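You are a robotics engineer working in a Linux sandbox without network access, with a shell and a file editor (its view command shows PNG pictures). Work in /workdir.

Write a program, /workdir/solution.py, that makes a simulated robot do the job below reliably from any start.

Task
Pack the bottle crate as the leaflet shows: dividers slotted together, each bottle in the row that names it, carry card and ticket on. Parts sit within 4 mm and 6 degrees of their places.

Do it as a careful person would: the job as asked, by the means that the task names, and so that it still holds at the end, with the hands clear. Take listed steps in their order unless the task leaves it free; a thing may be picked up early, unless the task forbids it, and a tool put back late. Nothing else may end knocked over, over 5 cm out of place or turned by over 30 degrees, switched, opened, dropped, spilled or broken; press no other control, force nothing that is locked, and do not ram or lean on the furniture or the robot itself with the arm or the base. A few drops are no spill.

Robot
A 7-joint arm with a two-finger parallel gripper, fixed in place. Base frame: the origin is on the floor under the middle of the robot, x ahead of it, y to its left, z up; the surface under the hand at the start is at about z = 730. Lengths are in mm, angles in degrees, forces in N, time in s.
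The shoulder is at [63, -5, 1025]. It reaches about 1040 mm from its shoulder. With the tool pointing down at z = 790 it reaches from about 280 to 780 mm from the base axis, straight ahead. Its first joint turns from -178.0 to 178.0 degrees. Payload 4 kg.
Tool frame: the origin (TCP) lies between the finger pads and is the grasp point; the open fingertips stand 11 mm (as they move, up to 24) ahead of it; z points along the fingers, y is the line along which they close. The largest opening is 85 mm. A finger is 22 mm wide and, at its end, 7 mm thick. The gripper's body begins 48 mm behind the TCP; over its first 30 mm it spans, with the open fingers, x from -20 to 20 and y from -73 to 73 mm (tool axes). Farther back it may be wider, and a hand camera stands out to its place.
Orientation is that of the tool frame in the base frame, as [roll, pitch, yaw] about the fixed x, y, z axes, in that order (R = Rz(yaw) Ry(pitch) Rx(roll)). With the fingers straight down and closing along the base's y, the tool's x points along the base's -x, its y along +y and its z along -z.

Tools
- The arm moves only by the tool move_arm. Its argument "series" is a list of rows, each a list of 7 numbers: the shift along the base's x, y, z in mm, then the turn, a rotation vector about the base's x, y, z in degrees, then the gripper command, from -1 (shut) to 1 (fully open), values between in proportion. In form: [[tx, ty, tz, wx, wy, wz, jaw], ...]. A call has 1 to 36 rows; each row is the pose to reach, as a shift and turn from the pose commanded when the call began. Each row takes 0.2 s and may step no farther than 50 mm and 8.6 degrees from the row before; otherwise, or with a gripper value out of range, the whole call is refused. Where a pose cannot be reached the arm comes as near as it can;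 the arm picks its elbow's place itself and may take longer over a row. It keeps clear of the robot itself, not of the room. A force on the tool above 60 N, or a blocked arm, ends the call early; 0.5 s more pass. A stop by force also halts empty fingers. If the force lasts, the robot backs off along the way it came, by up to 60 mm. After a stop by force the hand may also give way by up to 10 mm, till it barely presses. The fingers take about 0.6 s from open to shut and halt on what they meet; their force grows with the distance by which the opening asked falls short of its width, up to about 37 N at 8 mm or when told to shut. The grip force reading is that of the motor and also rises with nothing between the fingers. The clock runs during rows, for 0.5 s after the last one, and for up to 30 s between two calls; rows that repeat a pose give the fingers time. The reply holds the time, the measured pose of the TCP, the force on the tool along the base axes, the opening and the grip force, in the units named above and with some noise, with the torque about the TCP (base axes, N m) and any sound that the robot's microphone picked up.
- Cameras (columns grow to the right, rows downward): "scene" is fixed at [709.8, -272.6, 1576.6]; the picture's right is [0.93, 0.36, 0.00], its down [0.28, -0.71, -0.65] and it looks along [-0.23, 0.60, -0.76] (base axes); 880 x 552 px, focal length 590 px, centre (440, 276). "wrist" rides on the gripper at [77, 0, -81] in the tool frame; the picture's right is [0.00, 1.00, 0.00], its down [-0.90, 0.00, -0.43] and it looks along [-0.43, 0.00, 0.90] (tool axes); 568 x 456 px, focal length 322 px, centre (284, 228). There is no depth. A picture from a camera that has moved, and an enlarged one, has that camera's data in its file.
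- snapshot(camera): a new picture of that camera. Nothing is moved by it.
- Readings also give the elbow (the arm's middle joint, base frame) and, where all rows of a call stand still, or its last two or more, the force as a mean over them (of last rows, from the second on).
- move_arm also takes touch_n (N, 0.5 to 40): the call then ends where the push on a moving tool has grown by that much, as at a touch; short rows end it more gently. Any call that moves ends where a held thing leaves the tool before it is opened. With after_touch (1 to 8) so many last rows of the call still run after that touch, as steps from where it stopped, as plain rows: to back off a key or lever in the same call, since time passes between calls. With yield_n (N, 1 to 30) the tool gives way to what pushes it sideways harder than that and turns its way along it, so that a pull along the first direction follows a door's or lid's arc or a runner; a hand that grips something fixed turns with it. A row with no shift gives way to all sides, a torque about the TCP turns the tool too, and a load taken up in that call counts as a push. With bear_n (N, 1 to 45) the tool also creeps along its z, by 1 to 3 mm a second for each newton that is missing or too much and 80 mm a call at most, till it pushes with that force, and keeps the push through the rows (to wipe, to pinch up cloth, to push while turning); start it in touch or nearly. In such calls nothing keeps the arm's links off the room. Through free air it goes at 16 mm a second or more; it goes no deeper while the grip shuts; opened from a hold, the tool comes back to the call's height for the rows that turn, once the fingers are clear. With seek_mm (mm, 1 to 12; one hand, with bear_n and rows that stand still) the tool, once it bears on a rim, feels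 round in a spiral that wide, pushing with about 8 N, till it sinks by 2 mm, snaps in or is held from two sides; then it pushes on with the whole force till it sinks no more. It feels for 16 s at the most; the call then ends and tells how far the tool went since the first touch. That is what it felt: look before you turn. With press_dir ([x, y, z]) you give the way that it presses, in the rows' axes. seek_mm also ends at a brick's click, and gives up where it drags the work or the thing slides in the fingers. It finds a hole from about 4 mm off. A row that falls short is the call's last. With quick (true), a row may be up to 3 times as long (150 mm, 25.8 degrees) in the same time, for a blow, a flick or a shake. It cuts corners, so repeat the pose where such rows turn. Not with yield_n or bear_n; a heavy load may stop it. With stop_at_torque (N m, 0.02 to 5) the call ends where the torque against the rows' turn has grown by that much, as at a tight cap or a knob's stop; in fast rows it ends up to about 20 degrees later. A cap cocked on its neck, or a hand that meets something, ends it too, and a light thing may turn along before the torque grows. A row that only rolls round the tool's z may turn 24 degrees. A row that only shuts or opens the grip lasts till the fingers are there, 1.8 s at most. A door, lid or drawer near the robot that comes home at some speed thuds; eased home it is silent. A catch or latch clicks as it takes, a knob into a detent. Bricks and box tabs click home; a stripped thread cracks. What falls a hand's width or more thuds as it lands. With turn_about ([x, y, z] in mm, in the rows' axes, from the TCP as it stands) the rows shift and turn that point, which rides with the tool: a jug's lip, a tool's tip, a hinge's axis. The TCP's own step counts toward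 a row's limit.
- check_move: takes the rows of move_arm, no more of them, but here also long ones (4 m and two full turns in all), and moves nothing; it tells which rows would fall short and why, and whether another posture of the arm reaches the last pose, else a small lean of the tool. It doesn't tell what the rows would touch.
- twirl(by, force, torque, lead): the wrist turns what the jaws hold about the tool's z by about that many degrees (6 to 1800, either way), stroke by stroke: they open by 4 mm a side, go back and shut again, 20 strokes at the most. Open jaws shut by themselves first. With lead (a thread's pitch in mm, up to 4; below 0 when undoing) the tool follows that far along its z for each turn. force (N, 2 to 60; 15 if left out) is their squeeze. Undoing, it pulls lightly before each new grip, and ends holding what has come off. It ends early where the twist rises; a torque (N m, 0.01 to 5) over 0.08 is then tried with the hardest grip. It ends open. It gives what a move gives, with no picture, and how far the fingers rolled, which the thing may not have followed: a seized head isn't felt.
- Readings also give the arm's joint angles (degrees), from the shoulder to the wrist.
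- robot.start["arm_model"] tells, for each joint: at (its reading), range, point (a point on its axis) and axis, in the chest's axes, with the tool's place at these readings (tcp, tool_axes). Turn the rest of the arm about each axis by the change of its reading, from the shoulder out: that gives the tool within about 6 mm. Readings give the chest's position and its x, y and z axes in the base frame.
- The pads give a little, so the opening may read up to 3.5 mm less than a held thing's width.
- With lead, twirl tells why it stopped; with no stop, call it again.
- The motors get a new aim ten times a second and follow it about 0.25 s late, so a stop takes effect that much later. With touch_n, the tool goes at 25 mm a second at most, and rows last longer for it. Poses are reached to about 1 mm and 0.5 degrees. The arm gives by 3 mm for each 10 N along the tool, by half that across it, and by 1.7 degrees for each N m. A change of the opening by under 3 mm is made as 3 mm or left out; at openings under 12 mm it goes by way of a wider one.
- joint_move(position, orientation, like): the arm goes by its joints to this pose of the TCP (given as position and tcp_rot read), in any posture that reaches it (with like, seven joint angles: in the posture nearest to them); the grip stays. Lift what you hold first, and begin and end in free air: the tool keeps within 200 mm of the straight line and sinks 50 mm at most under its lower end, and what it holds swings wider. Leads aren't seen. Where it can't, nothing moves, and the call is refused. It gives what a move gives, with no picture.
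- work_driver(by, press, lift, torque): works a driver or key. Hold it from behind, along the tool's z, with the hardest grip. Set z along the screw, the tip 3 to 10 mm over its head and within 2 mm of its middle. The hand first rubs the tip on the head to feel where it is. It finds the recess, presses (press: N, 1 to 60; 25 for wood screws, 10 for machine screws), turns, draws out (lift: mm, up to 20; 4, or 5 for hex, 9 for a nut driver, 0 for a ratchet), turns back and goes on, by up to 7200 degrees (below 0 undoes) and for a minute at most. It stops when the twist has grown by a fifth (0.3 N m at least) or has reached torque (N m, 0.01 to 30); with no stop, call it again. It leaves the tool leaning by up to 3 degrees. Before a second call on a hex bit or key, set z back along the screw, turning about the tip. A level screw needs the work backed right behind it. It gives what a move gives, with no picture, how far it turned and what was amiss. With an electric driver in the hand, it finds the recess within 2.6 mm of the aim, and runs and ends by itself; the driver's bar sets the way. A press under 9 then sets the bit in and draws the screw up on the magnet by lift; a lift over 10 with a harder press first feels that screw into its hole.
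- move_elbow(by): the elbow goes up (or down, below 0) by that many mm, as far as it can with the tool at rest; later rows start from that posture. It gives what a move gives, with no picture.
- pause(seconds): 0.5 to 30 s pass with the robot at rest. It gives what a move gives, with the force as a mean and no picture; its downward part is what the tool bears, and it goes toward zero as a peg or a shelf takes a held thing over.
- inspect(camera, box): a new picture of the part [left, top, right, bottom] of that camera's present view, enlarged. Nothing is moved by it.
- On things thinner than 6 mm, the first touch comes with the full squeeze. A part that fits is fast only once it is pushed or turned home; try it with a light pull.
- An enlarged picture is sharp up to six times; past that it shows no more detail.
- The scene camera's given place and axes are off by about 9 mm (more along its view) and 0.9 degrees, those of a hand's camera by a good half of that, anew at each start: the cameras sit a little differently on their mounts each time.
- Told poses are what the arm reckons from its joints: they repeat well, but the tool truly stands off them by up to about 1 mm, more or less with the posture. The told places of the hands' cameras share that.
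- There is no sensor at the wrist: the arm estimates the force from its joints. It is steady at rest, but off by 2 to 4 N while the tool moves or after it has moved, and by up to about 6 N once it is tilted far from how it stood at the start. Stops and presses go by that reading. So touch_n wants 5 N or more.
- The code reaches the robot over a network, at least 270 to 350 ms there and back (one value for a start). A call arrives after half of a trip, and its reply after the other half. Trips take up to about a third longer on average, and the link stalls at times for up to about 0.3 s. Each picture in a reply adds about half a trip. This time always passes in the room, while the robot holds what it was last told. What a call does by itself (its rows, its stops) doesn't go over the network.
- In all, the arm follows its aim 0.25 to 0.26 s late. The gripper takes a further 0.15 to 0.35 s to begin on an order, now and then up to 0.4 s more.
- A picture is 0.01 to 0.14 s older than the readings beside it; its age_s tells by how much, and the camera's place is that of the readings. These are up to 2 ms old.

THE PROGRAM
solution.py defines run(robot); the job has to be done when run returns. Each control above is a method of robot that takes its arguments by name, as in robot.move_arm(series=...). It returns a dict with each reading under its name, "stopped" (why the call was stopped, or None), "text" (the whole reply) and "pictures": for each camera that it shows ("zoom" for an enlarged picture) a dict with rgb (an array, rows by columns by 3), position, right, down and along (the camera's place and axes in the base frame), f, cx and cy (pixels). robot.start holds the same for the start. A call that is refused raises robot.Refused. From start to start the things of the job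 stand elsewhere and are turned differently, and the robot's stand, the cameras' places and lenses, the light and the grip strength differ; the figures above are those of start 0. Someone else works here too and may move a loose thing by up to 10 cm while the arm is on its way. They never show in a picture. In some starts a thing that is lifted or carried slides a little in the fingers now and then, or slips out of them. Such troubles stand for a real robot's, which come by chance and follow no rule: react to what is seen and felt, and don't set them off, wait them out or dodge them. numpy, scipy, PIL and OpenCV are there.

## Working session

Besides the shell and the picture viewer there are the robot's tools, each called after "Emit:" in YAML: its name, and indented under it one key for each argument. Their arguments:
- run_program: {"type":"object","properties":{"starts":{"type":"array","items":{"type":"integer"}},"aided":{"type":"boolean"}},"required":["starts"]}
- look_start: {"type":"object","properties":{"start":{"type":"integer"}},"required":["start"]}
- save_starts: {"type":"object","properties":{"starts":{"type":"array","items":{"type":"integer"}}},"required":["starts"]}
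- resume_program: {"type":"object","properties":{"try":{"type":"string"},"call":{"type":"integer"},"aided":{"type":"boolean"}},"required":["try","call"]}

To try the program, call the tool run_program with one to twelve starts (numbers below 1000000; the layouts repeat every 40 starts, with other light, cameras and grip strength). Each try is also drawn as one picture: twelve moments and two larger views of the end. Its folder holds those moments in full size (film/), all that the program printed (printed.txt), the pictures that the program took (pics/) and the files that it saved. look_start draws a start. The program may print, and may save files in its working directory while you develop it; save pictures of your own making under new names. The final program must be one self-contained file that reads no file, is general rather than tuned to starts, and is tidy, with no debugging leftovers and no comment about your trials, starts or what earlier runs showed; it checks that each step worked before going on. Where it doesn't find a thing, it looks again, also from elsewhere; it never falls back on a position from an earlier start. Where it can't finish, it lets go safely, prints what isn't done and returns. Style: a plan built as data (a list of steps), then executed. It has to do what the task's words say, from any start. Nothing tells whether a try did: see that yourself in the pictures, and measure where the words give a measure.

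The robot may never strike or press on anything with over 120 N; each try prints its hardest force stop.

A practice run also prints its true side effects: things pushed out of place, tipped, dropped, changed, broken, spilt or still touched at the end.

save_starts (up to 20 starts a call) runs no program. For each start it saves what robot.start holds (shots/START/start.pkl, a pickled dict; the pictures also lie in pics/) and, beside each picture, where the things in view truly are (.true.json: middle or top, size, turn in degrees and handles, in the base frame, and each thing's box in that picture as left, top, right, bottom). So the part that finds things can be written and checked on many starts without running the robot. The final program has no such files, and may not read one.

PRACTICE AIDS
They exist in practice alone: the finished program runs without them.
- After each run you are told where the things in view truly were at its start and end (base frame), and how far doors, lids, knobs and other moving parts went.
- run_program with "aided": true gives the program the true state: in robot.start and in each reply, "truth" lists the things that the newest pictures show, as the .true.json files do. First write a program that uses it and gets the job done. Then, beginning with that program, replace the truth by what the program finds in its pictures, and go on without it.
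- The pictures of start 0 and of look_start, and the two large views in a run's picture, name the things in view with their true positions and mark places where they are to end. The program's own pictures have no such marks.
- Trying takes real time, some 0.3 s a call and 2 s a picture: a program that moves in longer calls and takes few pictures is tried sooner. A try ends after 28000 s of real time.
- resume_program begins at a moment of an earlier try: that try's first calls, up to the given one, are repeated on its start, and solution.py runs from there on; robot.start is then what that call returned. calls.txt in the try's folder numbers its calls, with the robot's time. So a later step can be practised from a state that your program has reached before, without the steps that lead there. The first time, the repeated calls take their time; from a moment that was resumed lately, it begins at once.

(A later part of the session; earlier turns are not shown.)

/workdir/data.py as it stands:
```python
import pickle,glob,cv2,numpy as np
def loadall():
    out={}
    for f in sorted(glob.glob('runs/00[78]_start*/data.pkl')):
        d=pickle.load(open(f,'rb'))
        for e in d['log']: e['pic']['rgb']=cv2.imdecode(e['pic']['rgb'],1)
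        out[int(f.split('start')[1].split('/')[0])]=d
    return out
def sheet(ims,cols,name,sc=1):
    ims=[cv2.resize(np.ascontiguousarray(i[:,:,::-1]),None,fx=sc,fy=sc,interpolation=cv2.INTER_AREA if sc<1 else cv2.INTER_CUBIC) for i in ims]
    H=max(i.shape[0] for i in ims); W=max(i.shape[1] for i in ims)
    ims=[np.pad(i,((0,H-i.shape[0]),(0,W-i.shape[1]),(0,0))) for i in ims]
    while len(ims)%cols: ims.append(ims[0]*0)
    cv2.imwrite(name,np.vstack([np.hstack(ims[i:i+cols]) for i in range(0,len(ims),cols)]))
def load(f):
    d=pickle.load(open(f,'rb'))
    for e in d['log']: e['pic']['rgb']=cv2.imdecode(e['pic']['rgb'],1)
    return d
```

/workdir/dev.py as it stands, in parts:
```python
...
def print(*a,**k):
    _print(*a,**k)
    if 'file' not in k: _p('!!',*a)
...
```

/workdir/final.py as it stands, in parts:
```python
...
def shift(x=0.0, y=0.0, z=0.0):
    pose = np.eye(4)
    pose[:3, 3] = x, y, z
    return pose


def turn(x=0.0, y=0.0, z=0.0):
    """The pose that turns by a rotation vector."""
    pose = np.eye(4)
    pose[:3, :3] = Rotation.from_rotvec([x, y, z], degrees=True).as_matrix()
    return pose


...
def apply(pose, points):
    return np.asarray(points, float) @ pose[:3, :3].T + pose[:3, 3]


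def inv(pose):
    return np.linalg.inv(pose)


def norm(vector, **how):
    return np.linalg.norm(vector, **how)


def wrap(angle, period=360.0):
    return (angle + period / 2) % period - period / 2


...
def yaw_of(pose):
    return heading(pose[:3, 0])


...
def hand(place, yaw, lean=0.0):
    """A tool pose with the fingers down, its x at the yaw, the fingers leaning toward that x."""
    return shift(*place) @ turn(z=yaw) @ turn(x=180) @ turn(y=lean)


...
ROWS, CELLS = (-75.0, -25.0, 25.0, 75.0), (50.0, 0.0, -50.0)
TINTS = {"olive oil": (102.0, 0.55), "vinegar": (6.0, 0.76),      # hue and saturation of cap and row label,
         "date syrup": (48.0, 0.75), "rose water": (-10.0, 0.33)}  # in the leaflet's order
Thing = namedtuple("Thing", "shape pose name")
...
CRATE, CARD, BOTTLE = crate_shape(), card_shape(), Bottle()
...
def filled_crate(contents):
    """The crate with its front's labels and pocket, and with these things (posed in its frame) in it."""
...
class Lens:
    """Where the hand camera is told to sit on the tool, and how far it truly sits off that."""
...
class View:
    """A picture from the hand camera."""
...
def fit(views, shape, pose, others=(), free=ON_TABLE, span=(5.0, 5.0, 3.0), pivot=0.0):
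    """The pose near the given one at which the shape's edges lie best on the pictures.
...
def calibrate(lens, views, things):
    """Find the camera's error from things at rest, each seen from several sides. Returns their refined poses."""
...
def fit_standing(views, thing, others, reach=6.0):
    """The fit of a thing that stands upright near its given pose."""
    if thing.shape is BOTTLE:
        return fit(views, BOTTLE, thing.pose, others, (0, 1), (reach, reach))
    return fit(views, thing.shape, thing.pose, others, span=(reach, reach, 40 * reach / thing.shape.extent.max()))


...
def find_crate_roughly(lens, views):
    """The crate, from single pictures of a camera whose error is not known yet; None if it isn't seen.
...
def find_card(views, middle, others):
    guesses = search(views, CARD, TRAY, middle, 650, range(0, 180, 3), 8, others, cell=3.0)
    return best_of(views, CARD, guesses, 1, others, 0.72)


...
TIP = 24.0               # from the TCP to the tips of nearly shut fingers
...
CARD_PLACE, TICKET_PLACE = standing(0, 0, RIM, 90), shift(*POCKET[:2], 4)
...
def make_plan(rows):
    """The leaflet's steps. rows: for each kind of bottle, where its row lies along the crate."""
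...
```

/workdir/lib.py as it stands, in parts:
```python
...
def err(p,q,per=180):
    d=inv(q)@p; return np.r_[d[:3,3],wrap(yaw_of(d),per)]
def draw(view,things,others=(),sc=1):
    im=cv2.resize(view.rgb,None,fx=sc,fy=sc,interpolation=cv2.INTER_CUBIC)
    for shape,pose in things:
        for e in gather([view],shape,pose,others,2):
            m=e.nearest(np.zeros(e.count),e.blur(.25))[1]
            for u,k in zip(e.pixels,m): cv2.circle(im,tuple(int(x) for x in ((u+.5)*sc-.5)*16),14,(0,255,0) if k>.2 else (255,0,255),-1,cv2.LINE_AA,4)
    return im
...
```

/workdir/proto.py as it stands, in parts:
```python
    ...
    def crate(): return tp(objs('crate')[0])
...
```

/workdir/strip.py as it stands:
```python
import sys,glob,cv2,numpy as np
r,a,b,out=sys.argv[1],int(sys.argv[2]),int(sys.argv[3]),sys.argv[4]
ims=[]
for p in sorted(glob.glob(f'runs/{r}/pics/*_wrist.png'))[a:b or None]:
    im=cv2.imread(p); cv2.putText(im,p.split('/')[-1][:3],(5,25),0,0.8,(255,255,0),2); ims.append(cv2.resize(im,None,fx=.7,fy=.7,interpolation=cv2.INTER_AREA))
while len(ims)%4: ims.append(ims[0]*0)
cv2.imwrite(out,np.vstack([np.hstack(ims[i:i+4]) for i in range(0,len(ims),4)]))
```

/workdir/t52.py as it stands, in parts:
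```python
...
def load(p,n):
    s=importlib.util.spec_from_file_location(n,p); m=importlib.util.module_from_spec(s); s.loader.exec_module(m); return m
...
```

View /workdir/s35.png

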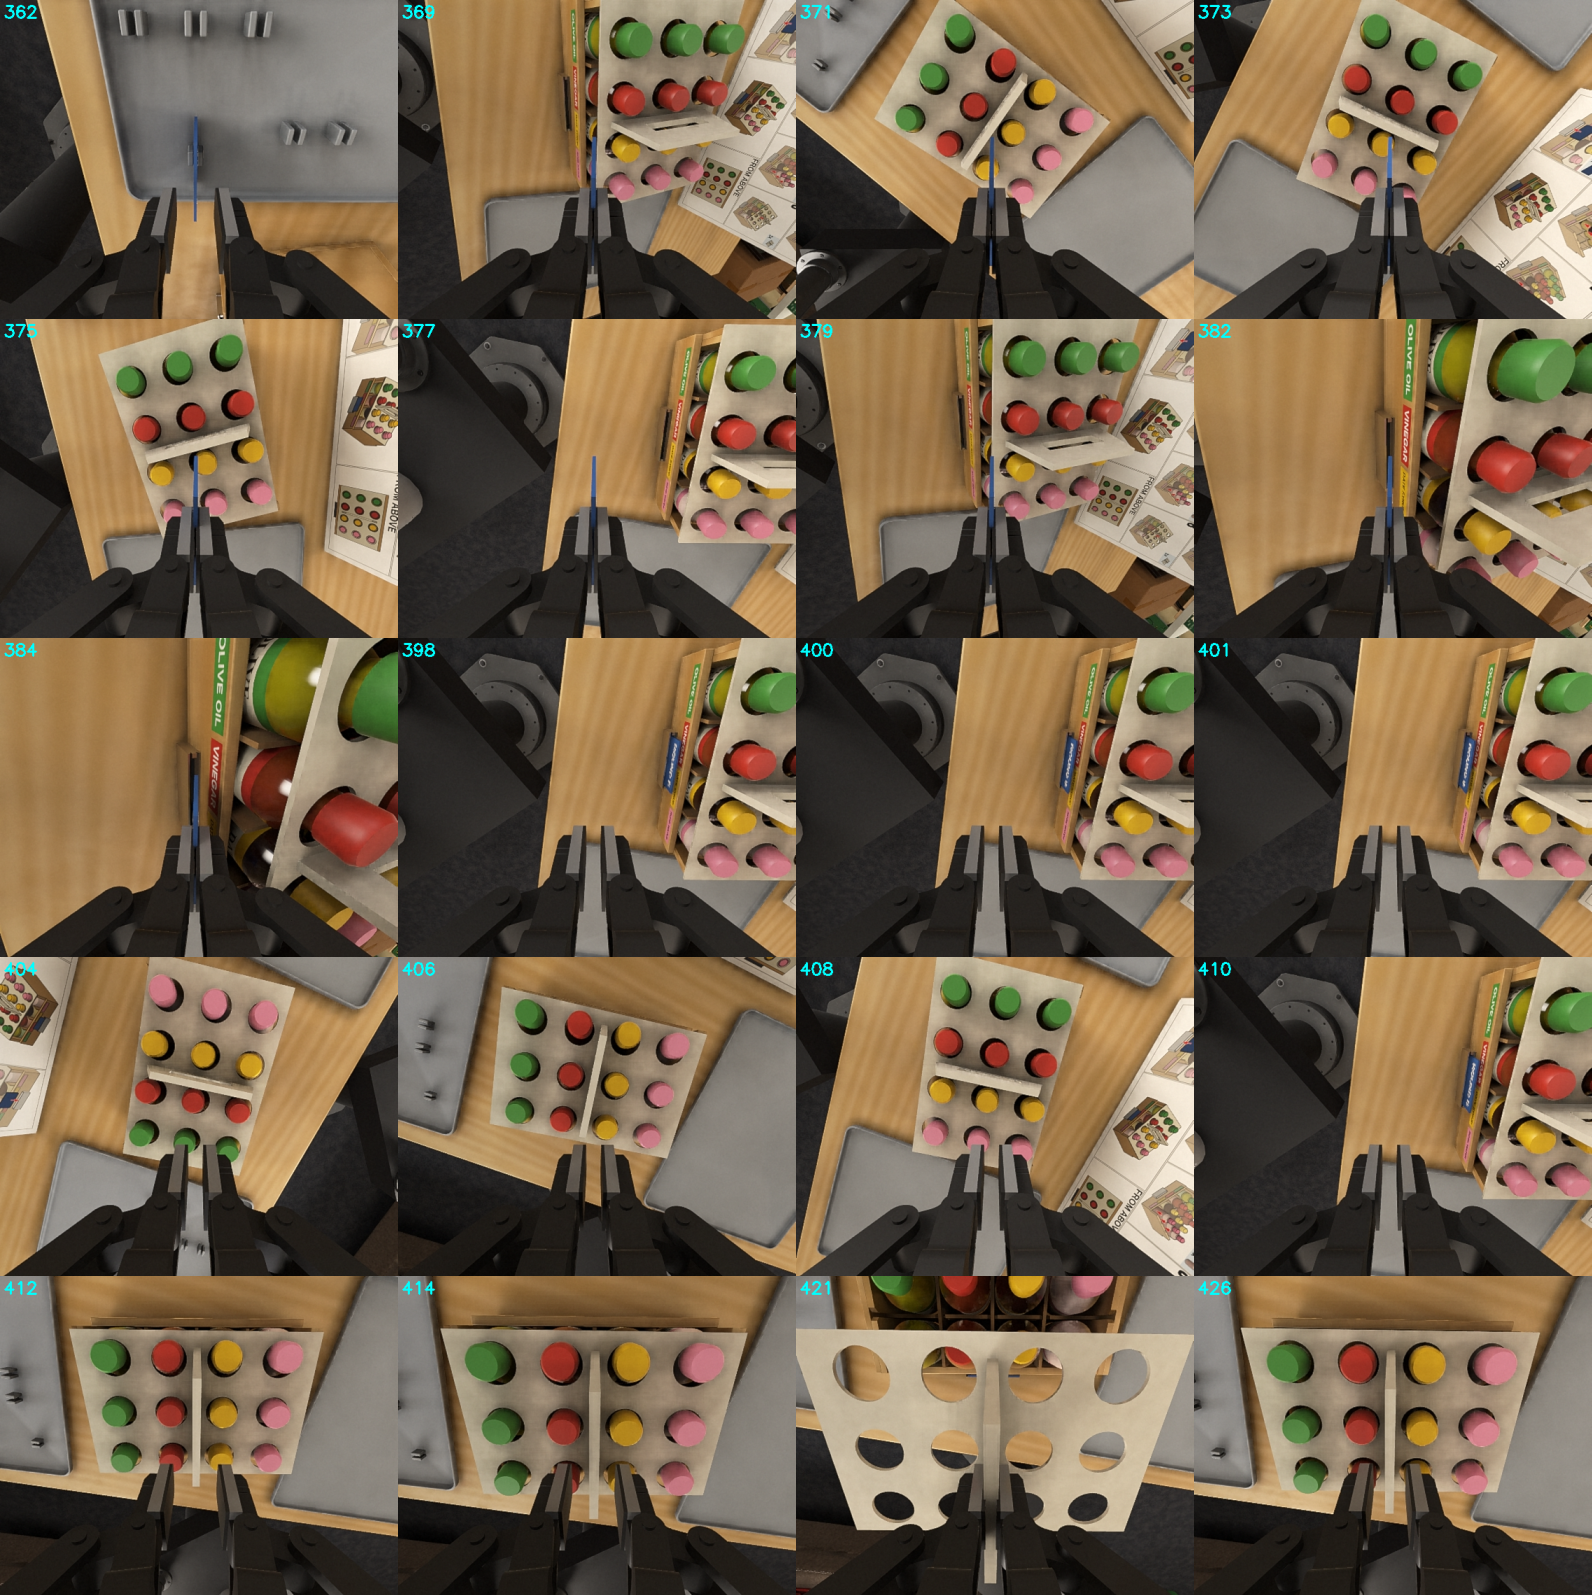

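```bash
cd /workdir; sed -n 1040,1092p solution.py; sed -n 1460,1585p solution.py; python ev.py 051 052 053 054 2>/dev/null | sed 's/worst.*rows//'
```

```text
    found = []
    for seen in sorted(fits, key=lambda seen: -seen.support):
        waist = apply(seen.pose, [[0, 0, 45]])
        new = not any(inside(apply(inv(pose), waist), shape.boxes).any() for shape, pose, _ in others + found)
        if new and seen.support > 0.72 and seen.count > 60 and kind_of_bottle(views, seen.pose, others) == kind:
            found.append(Thing(BOTTLE, seen.pose, kind))
    return found[:count]


# ---------------------------------------------------------------- the plan

Step = namedtuple("Step", "shape place name")      # place: the thing's pose in the crate's frame
Grip = namedtuple("Grip", "depth opening width")   # how far the fingertips reach down it, opening before, width held
GRIPS = {LONG: Grip(32, 18, 3), SHORT: Grip(32, 18, 3), BOTTLE: Grip(21, 40, 24.6),
         CARD: Grip(30, 24, 6), TICKET: Grip(19, 20, 2)}
ENGAGED = {LONG: 36, SHORT: 27, BOTTLE: 25, CARD: 18}      # a thing that stops less short of its seat may be let go
CAP_GRIP, BODY_GRIPS = Grip(11, 40, 24.6), [Grip(70, 60, 43.6), Grip(88, 60, 43.6)]      # across a fallen bottle
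FINGER_POINTS = {grip: points_in(gripper_boxes(grip.opening), 14.0) for grip in [CAP_GRIP] + BODY_GRIPS}
HAND_POINTS = points_in([CAMERA_BOX] + WRIST_BOXES, 16.0)
AWKWARD = 230.0          # the highest cost of a hand's pose that is tried at a fallen bottle

TIP = 24.0               # from the TCP to the tips of nearly shut fingers
CARRY = 145.0            # of a carried thing's foot over the table: clear of the bottles
CARD_PLACE, TICKET_PLACE = standing(0, 0, RIM, 90), shift(*POCKET[:2], 4)
TICKET_TILT = 22.0       # keeps the gripper clear of the carry card
WALL_TOPS = {LONG: (0.0, 79.5, 57.5), SHORT: (104.5, 0.0, RIM)}      # where a divider can be pressed square
SAG = 60.0               # how much lower a divider may reach once it has slid and pivoted in the fingers
ATTEMPTS = 6             # at one step
SLOT_NUDGES = [(0, -0.7), (0, -1.9), (0, 0.5), (2, -0.7), (-2, -0.7), (4, -0.7), (-4, -0.7)]      # in the crate's frame
NUDGES = [(0, 0), (0, 0), (2.5, 0), (-2.5, 0), (0, 2), (0, -2)]      # in the thing's frame, when it won't go in


def make_plan(rows):
    """The leaflet's steps. rows: for each kind of bottle, where its row lies along the crate."""
    plan = [Step(LONG, shift(0, y, FLOOR), LONG.name) for y in (25, -25)]
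    plan += [Step(SHORT, standing(x, 0, FLOOR, 90), SHORT.name) for x in (0, -50, 50)]
    plan += [Step(BOTTLE, shift(rows[kind], y, FLOOR), kind) for kind in TINTS for y in CELLS]
    plan += [Step(CARD, CARD_PLACE, CARD.name), Step(TICKET, TICKET_PLACE, TICKET.name)]
    return plan


def entry_of(step):
    """The pose in the crate's frame to which the hand brings the thing."""
    return shift(*POCKET) @ turn(x=TICKET_TILT) if step.shape is TICKET else step.place


def grasp_across(grip, lean):
    """The tool's pose in a fallen bottle's frame."""
    return hand((0, 0, BOTTLE.height - grip.depth), 0, lean) @ shift(z=10 - TIP)


# ---------------------------------------------------------------- doing it


    # ---- putting it in

    def tool_for(self, place):
        """The tool's pose that puts the held thing at this pose in the crate's frame."""
        return self.crate.pose @ place @ inv(self.hold)

    def line_up(self, entry):
        """Bring the held thing over its place, by a fresh look at it and at the crate."""
        aside = shift(x=-110 if self.held.shape is CARD else 0)      # the card hides what is under it
        for attempt in range(3):
            view = self.view_from(self.tool_for(entry @ aside))
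            self.check_hold(view)
            if self.check_crate(view, just_seen=attempt > 0):
                self.travel(self.tool_for(entry))
                return
            rolls = self.arm.roll(self.arm.aim) + np.array([-40, 40, 0])
            self.follow_crate([view] + self.look_about(self.crate.pose, rolls))
        raise Trouble("the crate is not where it was seen")

    def lower_in(self, entry):
        """Lower the held thing by touch until it is seated."""
        for nudge in NUDGES:
            self.line_up(entry @ shift(*nudge))
            short = self.arm.feel(self.tool_for(entry @ shift(*nudge, -2)), touch=10)
            self.check_grip()
            if short > RIM + 5:
                raise Trouble("something is in its place")
            if short < ENGAGED[self.held.shape]:
                shape, tool = self.held.shape, self.arm.aim
                self.let_go()
                if short > 5:      # it stands high, or it has slid down in the fingers
                    self.press_home(tool, self.crate.pose @ entry @ shift(z=shape.height))
                return
            if self.held.shape in DIVIDERS:
                self.square_up(entry)
        raise Trouble("it does not go in")

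    def square_up(self, entry):
        """A divider that has pivoted in the fingers wedges: rock it loose and press its foot on top of a wall."""
        stuck = self.arm.aim @ self.hold
        for z, angle in ((8, 4), (16, -4), (24, 0)):
            self.arm.line(stuck @ shift(z=z) @ turn(y=angle) @ inv(self.hold), step=3)
        self.hold = self.hold @ shift(z=-SAG)
        x, y, z = WALL_TOPS[self.held.shape]
        wall = min((standing(side * x, side * y, z, yaw_of(entry)) for side in (-1, 1)),
                   key=lambda wall: self.arm.effort(self.tool_for(wall)))
        self.line_up(wall)
        short = self.arm.feel(self.tool_for(wall @ shift(z=-SAG - 2)), touch=15)
        self.hold = self.hold @ shift(z=SAG + 2 - short)
        self.check_grip()

    def press_home(self, tool, top):
        """Press on the top of a thing with shut fingers, till it is as low as it should be."""
        tool = shift(*(top[:3, 3] - apply(tool, [0, 0, TIP]))) @ tool
        self.arm.grip(0)
        self.arm.line(shift(z=20) @ tool)
        short = self.arm.feel(shift(z=-3) @ tool, touch=12, step=4)
        self.rise()
        if short > 7:
            raise Trouble("it stands too high")

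    def feel_for_slot(self, entry):
        """Try the ticket's foot at several places in the pocket's mouth, and leave it where it goes deepest."""
        def depth_at(nudge):
            there = shift(*nudge) @ entry
            self.arm.line(self.tool_for(there @ shift(z=18)))
            short = self.arm.feel(self.tool_for(there @ shift(z=-9)), touch=5, step=2)
            self.check_grip()
            return 9 - short

        depths = {}
        for nudge in SLOT_NUDGES:
            depths[nudge] = depth_at(nudge)
            if depths[nudge] > 3.5:
                return
            self.arm.line(self.arm.aim @ shift(z=-6))
        if depth_at(max(depths, key=depths.get)) < -5:
            raise Trouble("it misses the pocket")

    def post_ticket(self, entry):
        """Stand the tilted ticket in the pocket's mouth, loosen the grip and ease it upright, so that it slides in."""
        self.line_up(entry @ shift(z=60))
        for height in (60, 20):
            self.arm.line(self.tool_for(entry @ shift(z=height)))
            if not self.check_crate(self.view(), just_seen=True):
                raise Trouble("the pocket is not where it was seen")
        self.feel_for_slot(entry)
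        self.held = None
        self.arm.grip(7)
        lean = np.degrees(np.arcsin(abs(self.arm.aim[:3, 2] @ self.crate.pose[:3, 0])))
        room = max(0.0, lean - 20)      # that a leaning hand needs beside the carry card
        inmost = (-87.5 - 0.25 * room, 58.5 + 0.3 * room)
        self.stroke([(-94, 56, 1.5), (*inmost, 1.0), (*inmost, 1.0), (-102, 100, 15.0)])
        tool = inv(self.crate.pose) @ self.arm.aim
        if not self.ticket_sits():      # it still leans out: push it upright from in front
            self.arm.grip(0)
            self.travel(self.crate.pose @ tool)
            self.stroke([(-107, 80, 15.0), (-107, 54, 6.0), (-94, 54, 1.5), (-96, 54, 1.0), (-104, 100, 15.0)])

    def stroke(self, path):
        """Lead the fingertips along the crate's front. path: their y and z in its frame, and mm for each row."""
        for y, z, step in path:
            tips = apply(inv(self.crate.pose) @ self.arm.aim, [0, 0, TIP])
            self.arm.line(shift(*self.crate.pose[:3, :3] @ [0, y - tips[1], z - tips[2]]) @ self.arm.aim, step)

    def let_go(self):
        self.arm.grip(self.grip.width + (10 if self.held.shape in DIVIDERS else 12))
        self.held = None
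        self.rise()

    def put_back(self):
        """Free the hand: set what it still holds down where it came from."""
        for nudge in (0, 1.5, -1.5, 0) if self.held and self.arm.width > 1 else ():
            home = self.held.pose @ shift(y=nudge)
            if nudge or gap(home @ inv(self.hold), self.arm.aim) > 1:
                self.rise()
                if self.holds():
                    self.check_hold(self.view())
                self.travel(home @ inv(self.hold))
            if self.arm.feel(shift(z=-2) @ home @ inv(self.hold), touch=8) < 17 or self.held.shape not in PLATES:
                break      # else the plate stands on its clips, not in them
        if self.held:
            self.let_go()
        self.rise()

051_start240 15  True card [[-0.0, -0.8], [0.5, 0.0]]
051_start241 15  True card [[0.7, 0.5], [0.0, -0.2]]
051_start242 15  True card [[-0.4, -0.2]]
051_start245 15  True card [[-0.4, -0.2], [-0.3, -1.6]]
051_start248 15  True card [[-0.3, 0.1]]
051_start249 15  True card [[0.2, 0.1], [0.6, -0.8]]
051_start250 15  True card [[-0.2, -0.2], [0.4, 0.6]]
051_start254 15  True card [[-1.4, -1.1], [-0.3, -0.3]]
051_start255 15  True card [[0.5, -0.4], [-0.4, 0.7]]
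051_start256 15  True card [[-0.4, 0.6]]
051_start257 15  True card [[-0.4, -0.3], [-0.3, 0.7]]
051_start283 15  True card [[0.3, -0.8]]
052_start323 15  True card [[-0.5, -0.2]]
052_start324 15  True card [[0.3, 0.6]]
052_start326 15  True card [[-0.3, 0.6], [1.1, 0.5]]
052_start327 15  True card [[0.0, 0.6]]
052_start329 15  True card [[-0.7, -0.3]]
052_start331 15  True card [[0.6, -0.8], [-0.1, -0.2]]
052_start333 15  True card [[-0.4, 0.1]]
052_start337 15  True card [[-1.4, -0.2]]
053_start200 15  True card [[1.0, 0.9]]
053_start323 15  True card [[0.1, 0.6]]
053_start331 15  True card [[0.5, 0.6]]
053_start361 15  True card [[-1.4, -0.2]]
053_start365 15  True card [[-0.4, -0.2]]
053_start372 15  True card [[-1.4, -0.2]]
053_start378 15  True card [[-0.1, 0.6]]
053_start379 15  True card [[-0.4, 0.6]]
054_start410 15  True card [[-1.7, 1.2], [-1.0, 0.5]]
054_start414 15  True card [[-1.3, -0.1], [-1.1, 0.9]]
```

```bash
cd /workdir; python strip.py 056_start30 70 86 s30.png
```

```text
(no output)
```

View /workdir/s30.png

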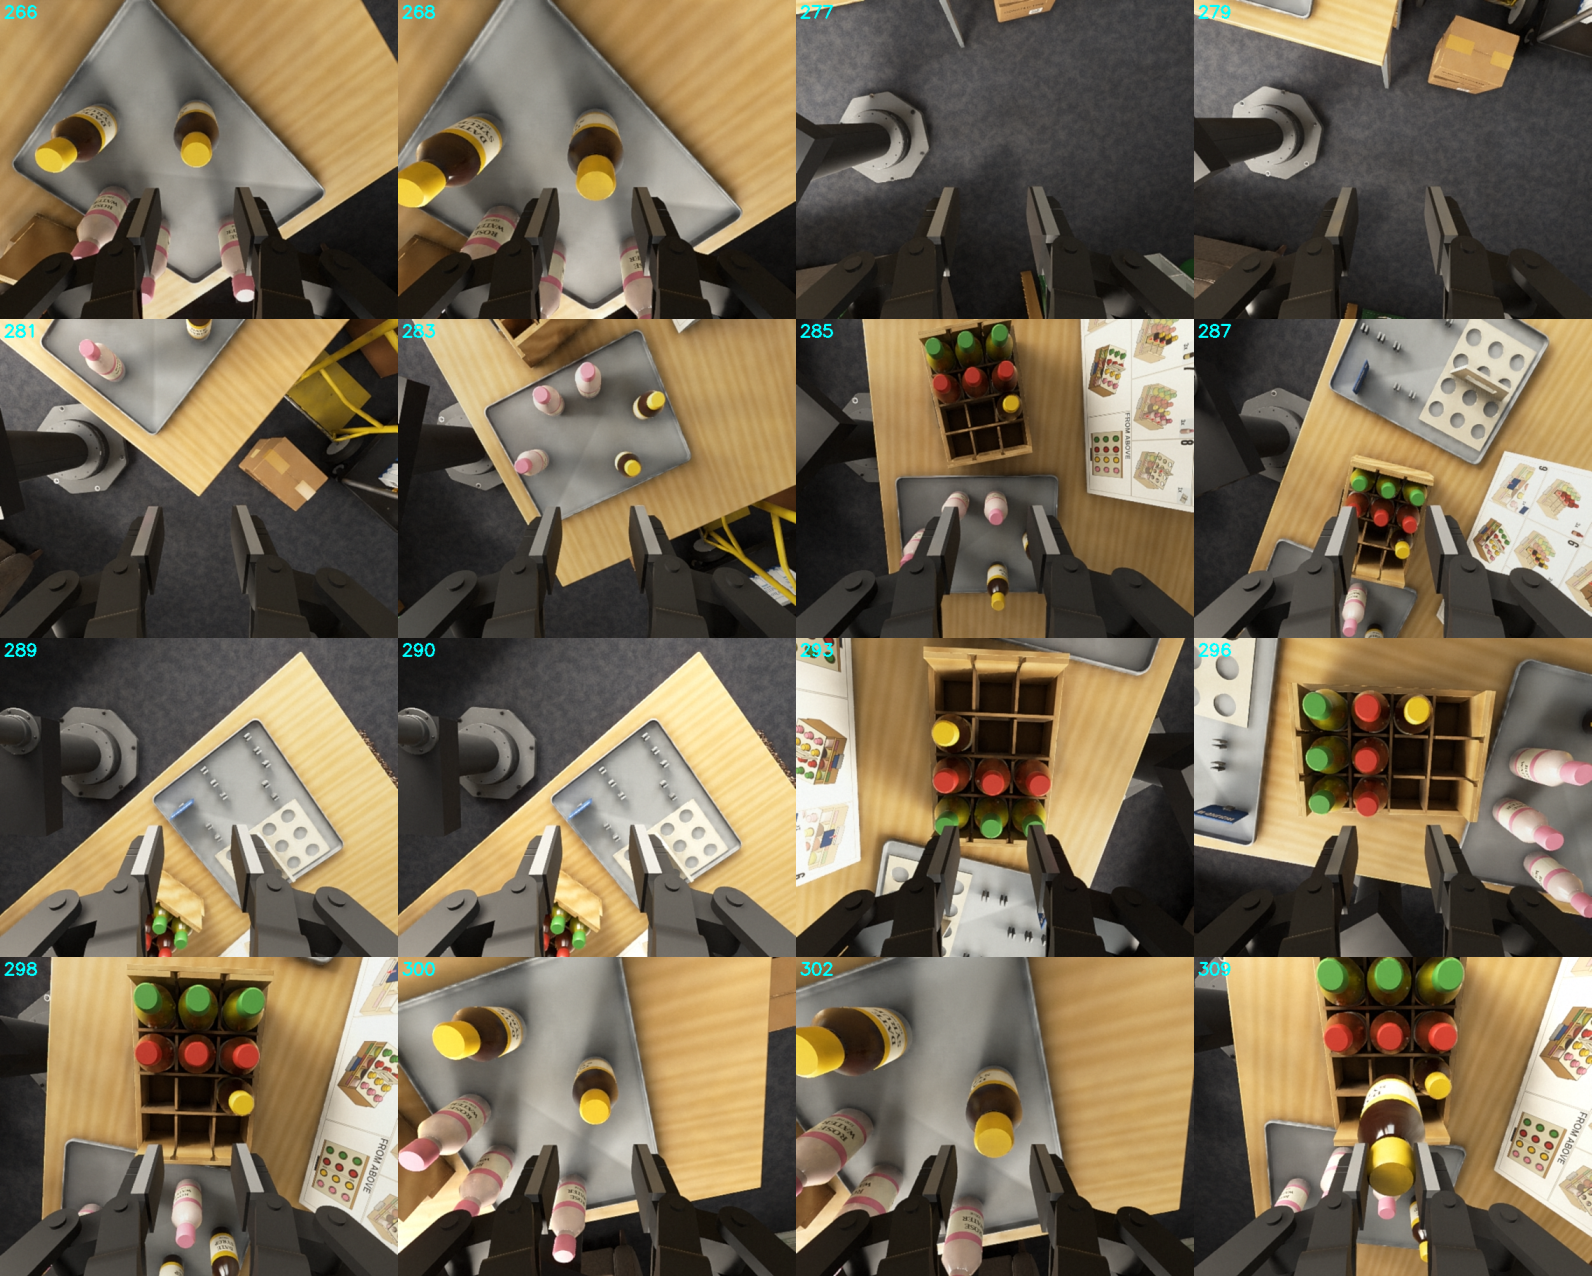

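```bash
cd /workdir; sed -n 500,560p solution.py; sed -n 675,716p solution.py; sed -n 1093,1345p solution.py; cat runs/056_start35/pics/404_wrist.json
```

```text
# Of count visible edge points, the share support was found, and the share ends at the thing's weaker end.
Fit = namedtuple("Fit", "pose support ends count")
ON_TABLE = (0, 1, 5)      # the parts of a twist that a standing thing is free in


class Lens:
    """Where the hand camera is told to sit on the tool, and how far it truly sits off that."""

    def __init__(self, mount):
        self.mount, self.error = mount, np.eye(4)


def camera_pose(picture):
    pose = shift(*picture["position"])
    u, _, v = np.linalg.svd(np.column_stack([picture["right"], picture["down"], picture["along"]]))
    pose[:3, :3] = u @ v
    return pose


class View:
    """A picture from the hand camera."""

    def __init__(self, picture, lens, width):
        self.lens, self.told = lens, camera_pose(picture)
        self.tool = self.told @ inv(lens.mount)
        self.fingers = gripper_boxes(width)
        self.f, self.centre = picture["f"], np.array([picture["cx"], picture["cy"]]) - 0.5
        self.rgb = np.ascontiguousarray(picture["rgb"])
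        self.size = np.array(self.rgb.shape[1::-1])
        self.tones = cv2.GaussianBlur(np.log(self.rgb.astype(np.float32) + 40), (0, 0), 0.7)

    @property
    def pose(self):
        return self.told @ self.lens.error

    @property
    def eye(self):
        return self.pose[:3, 3]

    def project(self, points):
        local = apply(inv(self.pose), points)
        return local[..., :2] / np.maximum(local[..., 2:], 1.0) * self.f + self.centre

    def shows(self, points, others=()):
        """Which points are in the picture and not behind the fingers or other things."""
        pixels = self.project(points)
        seen = ((pixels > 4) & (pixels < self.size - 5)).all(1)
        for boxes, pose in [(self.fingers, self.tool)] + [(shape.boxes, pose) for shape, pose, _ in others]:
            back = inv(pose)
            seen[seen] = ~blocked(apply(back, points[seen]), apply(back, self.eye), boxes, -0.25)
        return seen

    def sample(self, image, pixels):
        pixels = np.asarray(pixels, np.float32)
        return cv2.remap(image, pixels[..., 0], pixels[..., 1], cv2.INTER_LINEAR, borderMode=cv2.BORDER_REPLICATE)

    def colours(self, points, others=()):
        """The colours of those points that the picture shows."""
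        points = points[self.shows(points, others)]
        return self.sample(self.rgb, self.project(points)[None])[0] if len(points) else np.zeros((0, 3), np.uint8)



def calibrate(lens, views, things):
    """Find the camera's error from things at rest, each seen from several sides. Returns their refined poses."""
    poses = [thing.pose for thing in things]
    sizes = np.array([6.0] * 3 + [0.7] * 3 + [10.0, 10.0, 5.0] * len(things))

    def slopes(edges, index):
        rows = np.zeros((edges.count, len(sizes)))
        rows[:, :6] = -edges.slopes(edges.view.pose)
        rows[:, 6 + 3 * index:9 + 3 * index] = edges.slopes(poses[index])[:, ON_TABLE]
        return rows

    def update(amounts):
        lens.error = lens.error @ twist(amounts[:6])
        for index, (x, y, yaw) in enumerate(amounts[6:].reshape(-1, 3)):
            poses[index] = poses[index] @ standing(x, y, 0, yaw)

    # Each picture alone tells where a thing seems to be; the error is what makes these agree.
    for _ in range(2):
        rows, wanted, useful = [], [], []
        for (index, thing), view in itertools.product(enumerate(things), views):
            alone = fit([view], thing.shape, poses[index], span=(20.0, 20.0, 2.5))
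            alone = fit([view], thing.shape, alone.pose, free=(0, 1, 2, 5), span=(2.0, 2.0, 8.0))
            if alone.support > 0.6 and alone.count > 60:
                useful.append((index, view))
                for edges in gather([view], thing.shape, poses[index], (), 1.0):
                    moved = view.project(apply(alone.pose, edges.local)) - edges.pixels
                    rows.append(slopes(edges, index))
                    wanted.append((moved * edges.normal).sum(1))
        if len(useful) < 3:
            raise Trouble("too few pictures agree on where the crate is")
        rows, wanted = np.vstack(rows), np.concatenate(wanted)
        update(least_squares(lambda x: np.r_[rows @ x - wanted, x / sizes], 0 * sizes, loss="soft_l1").x)
    for mm in (1.0, 0.5, 0.25, 0.25):
        pairs = [(edges, index) for index, view in useful
                 for edges in gather([view], things[index].shape, poses[index], (), 3.0)]
        amounts, merit = refine([edges for edges, _ in pairs], [slopes(*pair) for pair in pairs], sizes, mm)
        update(amounts)
    if np.mean(merit > 0.2) < 0.7:
        raise Trouble("the pictures do not agree on where the crate is")
    return poses
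class Packer:
    """Keeps track of the crate, the loose things and what is in the hand, and carries out the steps."""

    def __init__(self, robot):
        self.robot, self.arm = robot, Arm(robot)
        self.lens = Lens(inv(self.arm.pose) @ camera_pose(robot.start["pictures"]["wrist"]))
        self.crate, self.loose = None, []
        self.spots = []          # places where a bottle can stand
        self.done, self.todo = [], make_plan(dict(zip(TINTS, ROWS)))
        self.held = None         # the thing in the hand, as it stood when it was gripped
        self.grip = None         # how it is gripped
        self.hold = None         # its pose in the tool's frame
        self.tried = []          # the tool's poses at the crate in earlier attempts at the present step

    # ---- moving and looking

    def lowest(self, pose):
        points = [[[0, 0, TIP]], points_in([CAMERA_BOX] + WRIST_BOXES)]
        if self.held:
            points.append(apply(self.hold, points_in(self.held.shape.boxes)))
        return apply(pose, np.vstack(points))[:, 2].min()

    def card_may_be_on(self):
        return all(step.shape in (CARD, TICKET) for step in self.todo)

    def clear_height(self):
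        """A height that clears the bottles, wherever they are, and the carry card's handle."""
        caps = [cap_of(thing.pose)[2] + 30 for thing in self.loose if thing.shape is BOTTLE]
        return max(caps + [TABLE + CARRY + (35 if self.card_may_be_on() else 0)])

    def raised(self, pose):
        return shift(z=max(0.0, self.clear_height() - self.lowest(pose))) @ pose

    def rise(self):
        if self.lowest(self.arm.aim) < self.clear_height() - 3:
            self.arm.line(self.raised(self.arm.aim))

    def travel(self, goal):
        """Go over everything to a pose, or to above it if it is low."""
        self.rise()
        if not self.arm.swing(self.raised(goal)):
            self.arm.refold()
            if not self.arm.swing(self.raised(goal)):
                raise Trouble("the arm fell short of a pose")

    def view(self):
        return View(self.robot.snapshot(camera="wrist")["pictures"]["wrist"], self.lens, self.arm.width)

    def view_from(self, pose):
        self.travel(pose)
        return self.view()

    def survey(self, again=False):
        """Pictures of the whole table from high up; again: from other places."""
        def station(azimuth):
            radius = 440 if again and azimuth < self.arm.MAST[0] else 540
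            return hand(self.arm.around(radius, azimuth, 1120), azimuth + 90, 15)

        self.rise()
        self.arm.leave_mast()
        here = self.arm.polar(self.arm.aim)[1]
        self.travel(station(here))
        azimuths = sorted(range(-43 if again else -55, 100, 25), reverse=bool(here > 20))
        return [self.view_from(station(azimuth)) for azimuth in azimuths]

    def look_about(self, pose, rolls):
        """Pictures of a place from several sides; from nearer the shoulder where the arm can't get over it."""
        views = []
        target, azimuth = [*pose[:2, 3], TABLE + 50], self.arm.polar(pose)[1]
        back = shift(*-(self.lens.mount[:3, 3] + apply(turn(y=-15), [0, 0, 310])))
        for roll in rolls:
            goals = [self.raised(hand(target - apply(turn(z=azimuth), [short, 0, 0]), azimuth + roll, lean) @ back)
                     for short in (0, 50, 100) for lean in (10, 0, 20, 30)]
            goal = min(goals, key=self.arm.strain)
            if self.arm.strain(goal) <= 0:
                views.append(self.view_from(goal))
        return views

    def look_at_front(self, crate):
        goals = [crate @ hand((0, -175, 200), yaw) for yaw in (0, 180)]
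        return self.view_from(min(goals, key=lambda goal: 10 * self.arm.strain(goal) + abs(self.arm.roll(goal))))

    def others(self, but=None):
        things = [thing for thing in [self.crate] + self.loose if thing is not but]
        return things + ([self.held._replace(pose=self.arm.pose @ self.hold)] if self.held else [])

    # ---- finding out how things stand

    def get_to_know_crate(self, again):
        """Find the crate, correct the camera on it and read its labels. again: look from other places."""
        views = self.survey(again)
        pose = find_crate_roughly(self.lens, views)
        if pose is None:
            raise Trouble("the crate was not found")
        views += self.look_about(pose, (-100, -35, 35, 100) if again else (-130, -65, 0, 65, 130))
        things = [Thing(CRATE, pose, CRATE.name)]
        things[0] = things[0]._replace(pose=calibrate(self.lens, views, things)[0])
        things += find_card(views, pose[:3, 3], things)
        pose = calibrate(self.lens, views, things)[0]
        sides = sorted((pose, pose @ turn(z=180)), key=lambda side: self.arm.polar(side @ shift(y=-80))[0])
        for side in sides:
            rows = self.read_labels(side)
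            if rows:
                self.crate, self.todo = Thing(filled_crate([]), side, CRATE.name), make_plan(rows)
                self.follow_crate(views)
                return views
        raise Trouble("the crate's labels could not be read")

    def read_labels(self, crate):
        """Which row each kind of bottle has, by the colours of the labels on this side; None if there are none."""
        view = self.look_at_front(crate)
        pixels = view.project(np.vstack([label_points(crate, row) for row in ROWS]))
        corners = np.clip([pixels.min(0) - 8, pixels.max(0) + 8], 0, view.size)
        zoom = self.robot.inspect(camera="wrist", box=[int(value) for value in corners.ravel()])
        view = View(zoom["pictures"]["zoom"], self.lens, self.arm.width)
        samples = [view.colours(label_points(crate, row)) for row in ROWS]
        if min(map(len, samples)) < 20:
            return None
        pairs = match_tints([tint_of(colours) for colours in samples], list(TINTS))
        return {kind: ROWS[index] for index, kind in pairs} if len(pairs) == len(ROWS) else None

    def take_stock(self, views, steps):
        """Find the loose things that these steps need in these pictures; look from elsewhere for what is missing."""
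        wanted, middle = Counter(step.name for step in steps), self.crate.pose[:3, 3]
        known = [self.crate]
        known += find_bottles(views, middle, [step.name for step in steps if step.shape is BOTTLE], known)
        known += self.find_parts(views, wanted, known)
        missing = wanted - Counter(thing.name for thing in known)
        if missing:
            views = views + self.survey(again=True)
            known += self.find_parts(views, missing, known)
        for kind in TINTS:
            if missing[kind]:
                known += find_strays(views, middle, kind, missing[kind], known)
        self.loose = known[1:]

    def find_parts(self, views, counts, known):
        """So many carry cards, dividers and tickets besides the known things. The dividers get a closer look."""
        middle = self.crate.pose[:3, 3]
        found = find_card(views, middle, known) if counts[CARD.name] else []
        if counts[LONG.name] + counts[SHORT.name]:
            beside = next((thing.pose[:3, 3] for thing in known + found if thing.shape is CARD), middle)
            rough = find_dividers(views, beside, counts, known + found)
            if rough:
                rack = shift(*np.median([thing.pose[:3, 3] for thing in rough], axis=0))
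                views = views + self.look_about(rack, (-80, 0, 80))
            found += find_dividers(views, beside, counts, known + found)
        if counts[TICKET.name]:
            found += find_ticket(views, middle, known + found)
        return found

    def follow_crate(self, views):
        """Find the crate anew. The carry card hides most of it from above, but shows about where it is."""
        card = find_again(views, Thing(CARD, self.crate.pose @ CARD_PLACE, "")) if self.card_may_be_on() else None
        if card is not None:
            self.crate = self.crate._replace(pose=card @ inv(CARD_PLACE))
            self.check_crate(self.look_at_front(self.crate.pose), just_seen=True)
            return
        pose = find_again(views, self.crate)
        if pose is not None:
            self.crate = self.crate._replace(pose=pose)

    def check_crate(self, view, just_seen=False):
        """Follow the crate in this picture. Returns whether it is about where it was."""
        least, leeway = (0.5, 6.0) if just_seen else (0.6, 3.0)
        found = fit([view], self.crate.shape, self.crate.pose, self.others(self.crate), span=(6.0, 6.0, 2.0))
        if found.support > least and found.count > 45 and gap(found.pose, self.crate.pose) < leeway:
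            self.crate = self.crate._replace(pose=found.pose)
            return True
        return False

    # ---- taking a thing

    def choose(self, thing, step):
        """How to turn and lean the hand, so that both ends of the way are in easy reach and nothing is touched.

        Returns the thing with its x along the hand's, the tool's pose in its frame and where it is to go.
        """
        shape, grip = thing.shape, GRIPS[thing.shape]
        around = np.vstack([apply(other.pose, other.shape.outline[:, :3]) for other in self.others(thing)])
        around = around[norm(around[:, :2] - thing.pose[:2, 3], axis=1) < 150]
        boxes = gripper_boxes(grip.opening) + [CAMERA_BOX]
        options = []
        for yaw, lean in itertools.product(range(0, 360, 15 if shape is BOTTLE else 180), range(-10, 36, 5)):
            higher = max(0, abs(lean) - 10) / 4 if shape is TICKET else 0      # a leaning hand nears the carry card
            grasp = hand((0, 0, shape.height - grip.depth + higher), 0, lean) @ shift(z=-TIP)
            source = thing.pose @ turn(z=yaw)
            touches = inside(apply(inv(source @ grasp), around), boxes).sum()
            for flip in (0, 180):
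                entry = entry_of(step) @ turn(z=flip)
                ends = [source, self.crate.pose @ entry]
                tools = [pose @ grasp for end in ends for pose in (end, at_height(end, self.clear_height()))]
                cost = self.arm.effort(*tools) + 50 * touches + abs(lean - 2) + 2 * higher ** 2
                cost += sum(50 for tool in self.tried if norm(rotvec(inv(tool) @ tools[2])) < 12)
                cost += 80 * (shape is not BOTTLE and norm(rotvec(inv(source) @ ends[1])) > 135)      # back to front
                cost += (abs(self.arm.roll(tools[0]) - self.arm.roll(tools[2])) + abs(self.arm.roll(tools[0]))) / 25
                options.append((cost, thing._replace(pose=source), grasp, entry))
        return min(options, key=lambda option: option[0])[1:]

    def nearest(self, name):
        """Which of the things of this name to take next: one that is in or on the crate, else the nearest."""
        choice = [thing for thing in self.loose if thing.name == name]
        if not choice:
            raise Trouble("it was not found")
        return min(choice, key=lambda thing: (gap(thing.pose, self.crate.pose) > 110, self.arm.polar(thing.pose)[0]))

    def take(self, known, step):
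        """Look closely at a thing, grip it and lift it. Returns where in the crate it is to go."""
        thing, grasp, entry = self.choose(known, step)
        grip, others = GRIPS[step.shape], self.others(known)
        self.tried.append(self.crate.pose @ entry @ grasp)
        self.arm.jaw = self.arm.jaw_for(grip.opening)

        stations = [shift(z=80) @ thing.pose @ grasp]
        if step.shape in PLATES:      # a plate shows its ends only from the side
            sides = [self.raised(thing.pose @ grasp @ shift(y=side, z=-110)) for side in (-45, 45)]
            stations.insert(0, min(sides, key=lambda pose: (self.arm.strain(pose), self.arm.polar(pose)[0])))
        views = [self.view_from(pose) for pose in stations]
        found = fit_at_rest(views, thing, others, 8.0)
        thing = thing._replace(pose=found.pose)
        if found.support < 0.62 or (step.shape in DIVIDERS and best_rival(views, thing, others) > found.support + 0.03):
            raise Trouble("it is not where it was seen")
        if step.shape is BOTTLE and kind_of_bottle(views, thing.pose) != step.name:
            raise Trouble("another bottle stands in its place")

        self.arm.line(shift(z=grip.depth + 14) @ thing.pose @ grasp)
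        if fit_standing([self.view()], thing, others, 2.0).support < 0.45:
            raise Trouble("it was moved")
        self.pick_up(known, thing, grasp, grip)
        return entry

    def pick_up(self, known, thing, grasp, grip):
        """From just above a thing: go down, grip it and lift it."""
        if self.arm.feel(thing.pose @ grasp, touch=8) > 3:
            raise Trouble("the fingers met something")
        self.arm.grip(0)
        self.loose = [other for other in self.loose if other is not known]
        self.held, self.grip = thing, grip
        along = (grasp @ inv(self.arm.pose) @ thing.pose)[0, 3]
        self.hold = inv(grasp) @ shift(along)      # the jaws square it and centre it
        self.check_grip()
        self.arm.line(shift(z=25) @ self.arm.aim, step=6)
        self.check_grip()
        self.rise()
        self.check_grip()

    def holds(self):
        return self.held is not None and 0.55 * self.grip.width < self.arm.width < self.grip.width + 2.5

    def check_grip(self):
        if not self.holds():
            raise Trouble("it is not in the fingers")

{"position": [283.6, 445.2, 1088.9], "right": [-0.3958, -0.9183, -0.0041], "down": [-0.8847, 0.3801, 0.2697], "along": [-0.2462, 0.1104, -0.963], "f": 321.5, "cx": 284.0, "cy": 228.0, "age_s": 0.106}
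```

```bash
cd /workdir; cat > offl.py <<'E'
import sys,json,glob
from lib import *
from PIL import Image
def pics(r):
    out=[]
    for p in sorted(glob.glob(f'runs/{r}/pics/*_wrist.png')):
        d=json.load(open(p[:-4]+'.json')); d['rgb']=np.array(Image.open(p).convert('RGB')); d['n']=int(p.split('/')[-1][:3]); out.append(d)
    return out
M=shift(77,0,-81); u,_,v=np.linalg.svd(np.column_stack([[0,1,0],[-.9,0,-.43],[-.43,0,.9]])); M[:3,:3]=u@v
def setup(r):
    P=pics(r); lens=Lens(M); zoom=int(sorted(glob.glob(f'runs/{r}/pics/*_zoom.png'))[0].split('/')[-1][:3])
    V=[View(p,lens,85) for p in P[1:] if p['n']<zoom-1]
    pose=find_crate_roughly(lens,V[:7]); th=[Thing(CRATE,pose,'c')]
    th[0]=th[0]._replace(pose=calibrate(lens,V,th)[0]); th+=find_card(V,pose[:3,3],th); pose=calibrate(lens,V,th)[0]
    pose=min((pose,pose@turn(z=180)),key=lambda s:norm((s@shift(y=-80))[:2,3]))
    return P,lens,pose
if __name__=='__main__':
    r=sys.argv[1]; P,lens,crate=setup(r); print(crate[:2,3],yaw_of(crate))
    plan=make_plan(dict(zip(TINTS,ROWS)))
    for p in P[-26:]:
        v=View(p,lens,12)
        c=fit([v],filled_crate(plan[:-1]),crate,span=(6,6,2))
        f=fit_standing([v],Thing(CARD,crate@CARD_PLACE,''),[Thing(filled_crate(plan[:-2]),crate,'')],5.0)
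        print(p['n'],'crate',err(c.pose,crate)[[0,1,3]],round(c.support,2),c.count,'| card',apply(inv(crate),f.pose[:3,3])[:2],round(wrap(yaw_of(f.pose)-yaw_of(crate),90),1),round(f.support,2),f.count)
E
python offl.py 056_start35
```

```text
[257.55 455.1 ] -34.63149287069605
343 crate [ 0. -0.  0.] 0.0 0 | card [ 0. -0.] 0.0 0.0 0
345 crate [ 0. -0.  0.] 0.0 0 | card [ 0. -0.] 0.0 0.0 0
351 crate [ 1.93  0.35 -0.04] 0.2 168 | card [-2.33  5.5 ] 1.0 0.38 120
356 crate [ 0. -0.  0.] 0.0 0 | card [-0.34 -2.41] -0.2 1.0 141
358 crate [-1.61  0.13 -0.83] 0.79 14 | card [ 0. -0.] 0.0 0.0 0
360 crate [ 0. -0.  0.] 0.0 0 | card [ 0. -0.] 0.0 0.0 0
362 crate [ 0. -0.  0.] 0.0 0 | card [ 0. -0.] 0.0 0.0 0
369 crate [ 0.26  0.4  -0.16] 0.84 145 | card [-0.65 -2.55] -0.2 0.84 147
371 crate [ 0. -0.  0.] 0.0 0 | card [-0.38 -2.44] -0.2 0.95 175
373 crate [ 0. -0.  0.] 0.0 0 | card [-0.37 -2.6 ] -0.3 0.89 168
375 crate [ 0. -0.  0.] 0.0 0 | card [-0.65 -2.56] -0.2 0.91 163
377 crate [ 0.08  0.73 -0.13] 0.88 161 | card [-0.7  -2.56] -0.3 0.88 99
379 crate [ 0.29  0.77 -0.2 ] 0.83 145 | card [-0.59 -2.32] -0.3 0.82 146
382 crate [0.26 1.42 0.21] 0.72 92 | card [-0.54 -2.64] -0.3 0.98 47
384 crate [ 1.13  0.12 -0.71] 0.7 87 | card [-0.94 -2.82] -0.2 1.0 21
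398 crate [ 0.11  0.99 -0.19] 0.86 156 | card [-0.79 -2.44] -0.2 0.83 66
400 crate [ 0.41  0.86 -0.15] 0.86 156 | card [-0.46 -2.63] -0.2 0.8 65
401 crate [ 0.35  0.91 -0.12] 0.84 156 | card [-0.46 -2.65] -0.2 0.82 65
404 crate [ 0. -0.  0.] 0.0 0 | card [-0.42 -2.29] -0.3 0.99 165
406 crate [ 0.   -2.64 -0.29] 1.0 33 | card [-0.54 -2.53] -0.3 0.99 180
408 crate [ 0. -0.  0.] 0.0 0 | card [-0.32 -2.82] -0.3 0.93 167
410 crate [ 0.22  0.6  -0.14] 0.85 156 | card [-0.65 -2.81] -0.2 0.83 64
412 crate [-0.44  0.27 -0.07] 0.96 135 | card [-0.38 -2.48] -0.2 0.99 167
414 crate [-3.46  0.34 -0.07] 0.98 135 | card [-0.22 -2.3 ] -0.2 0.99 155
421 crate [-0.6   1.31  0.2 ] 0.48 46 | card [-2.35  0.5 ] 0.3 0.38 92
426 crate [ 0.75 -0.04  0.02] 0.99 94 | card [-1.05  0.22] 0.0 0.99 159
```

```bash
cd /workdir; cat > offl2.py <<'E'
from offl import *
r=sys.argv[1]; P,lens,crate=setup(r)
plan=make_plan(dict(zip(TINTS,ROWS)))
ims=[]
for p in P:
    if not int(sys.argv[2])<=p['n']<=int(sys.argv[3]): continue
    v=View(p,lens,6); oth=[]
    if p['n']==int(sys.argv[4]):
        hold=inv(hand((0,0,CARD.height-30),0,0)@shift(z=-TIP))
        best=max((fit([v],CARD,v.tool@inv(hand((0,0,CARD.height-30),0,l)@shift(z=-TIP)),free=(0,2,4),span=(4,4,3)) for l in range(-10,36,5)),key=merit_of)
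        oth=[Thing(CARD,best.pose,'')]; print('held',best.support,best.count)
    sh=filled_crate(plan[:-2])
    c=fit([v],sh,crate,oth,span=(6,6,2)); print(p['n'],err(c.pose,crate)[[0,1,3]],round(c.support,2),c.count)
    if oth:
        for dx in(-1,0,1):
          for dy in (-1,0,1):
            c2=fit([v],sh,crate@shift(dx,dy),oth,span=(6,6,2)); print('   ',dx,dy,err(c2.pose,crate)[[0,1,3]],round(c2.support,2),c2.count)
        cv2.imwrite('o.png',np.vstack([draw(v,[(sh,crate)],oth,3)[:500],draw(v,[(sh,c.pose)],oth,3)[:500]])[...,::-1])
E
python offl2.py 056_start35 325 356 351
```

```text
326 [ 0.35  0.29 -0.09] 0.94 85
328 [ 0.03  0.66 -0.36] 0.94 33
334 [-0.72  0.15 -0.03] 0.78 269
339 [-0.6  -0.16 -0.02] 0.87 170
343 [ 0. -0.  0.] 0.0 0
345 [ 0. -0.  0.] 0.0 0
held 0.9808917197452229 157
351 [-0.21 -2.89 -0.02] 0.9 115
    -1 -1 [-0.14  0.39  0.13] 0.94 115
    -1 0 [-0.21 -2.89 -0.01] 0.9 115
    -1 1 [-0.14  0.39  0.13] 0.94 115
    0 -1 [-0.14  0.38  0.13] 0.94 115
    0 0 [-0.21 -2.89 -0.02] 0.9 115
    0 1 [-0.14  0.38  0.13] 0.94 115
    1 -1 [-0.21 -2.89 -0.02] 0.9 115
    1 0 [-0.21 -2.88 -0.02] 0.9 115
    1 1 [-0.13  0.38  0.14] 0.94 115
356 [-2.31 -1.57 -0.25] 0.28 327
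```

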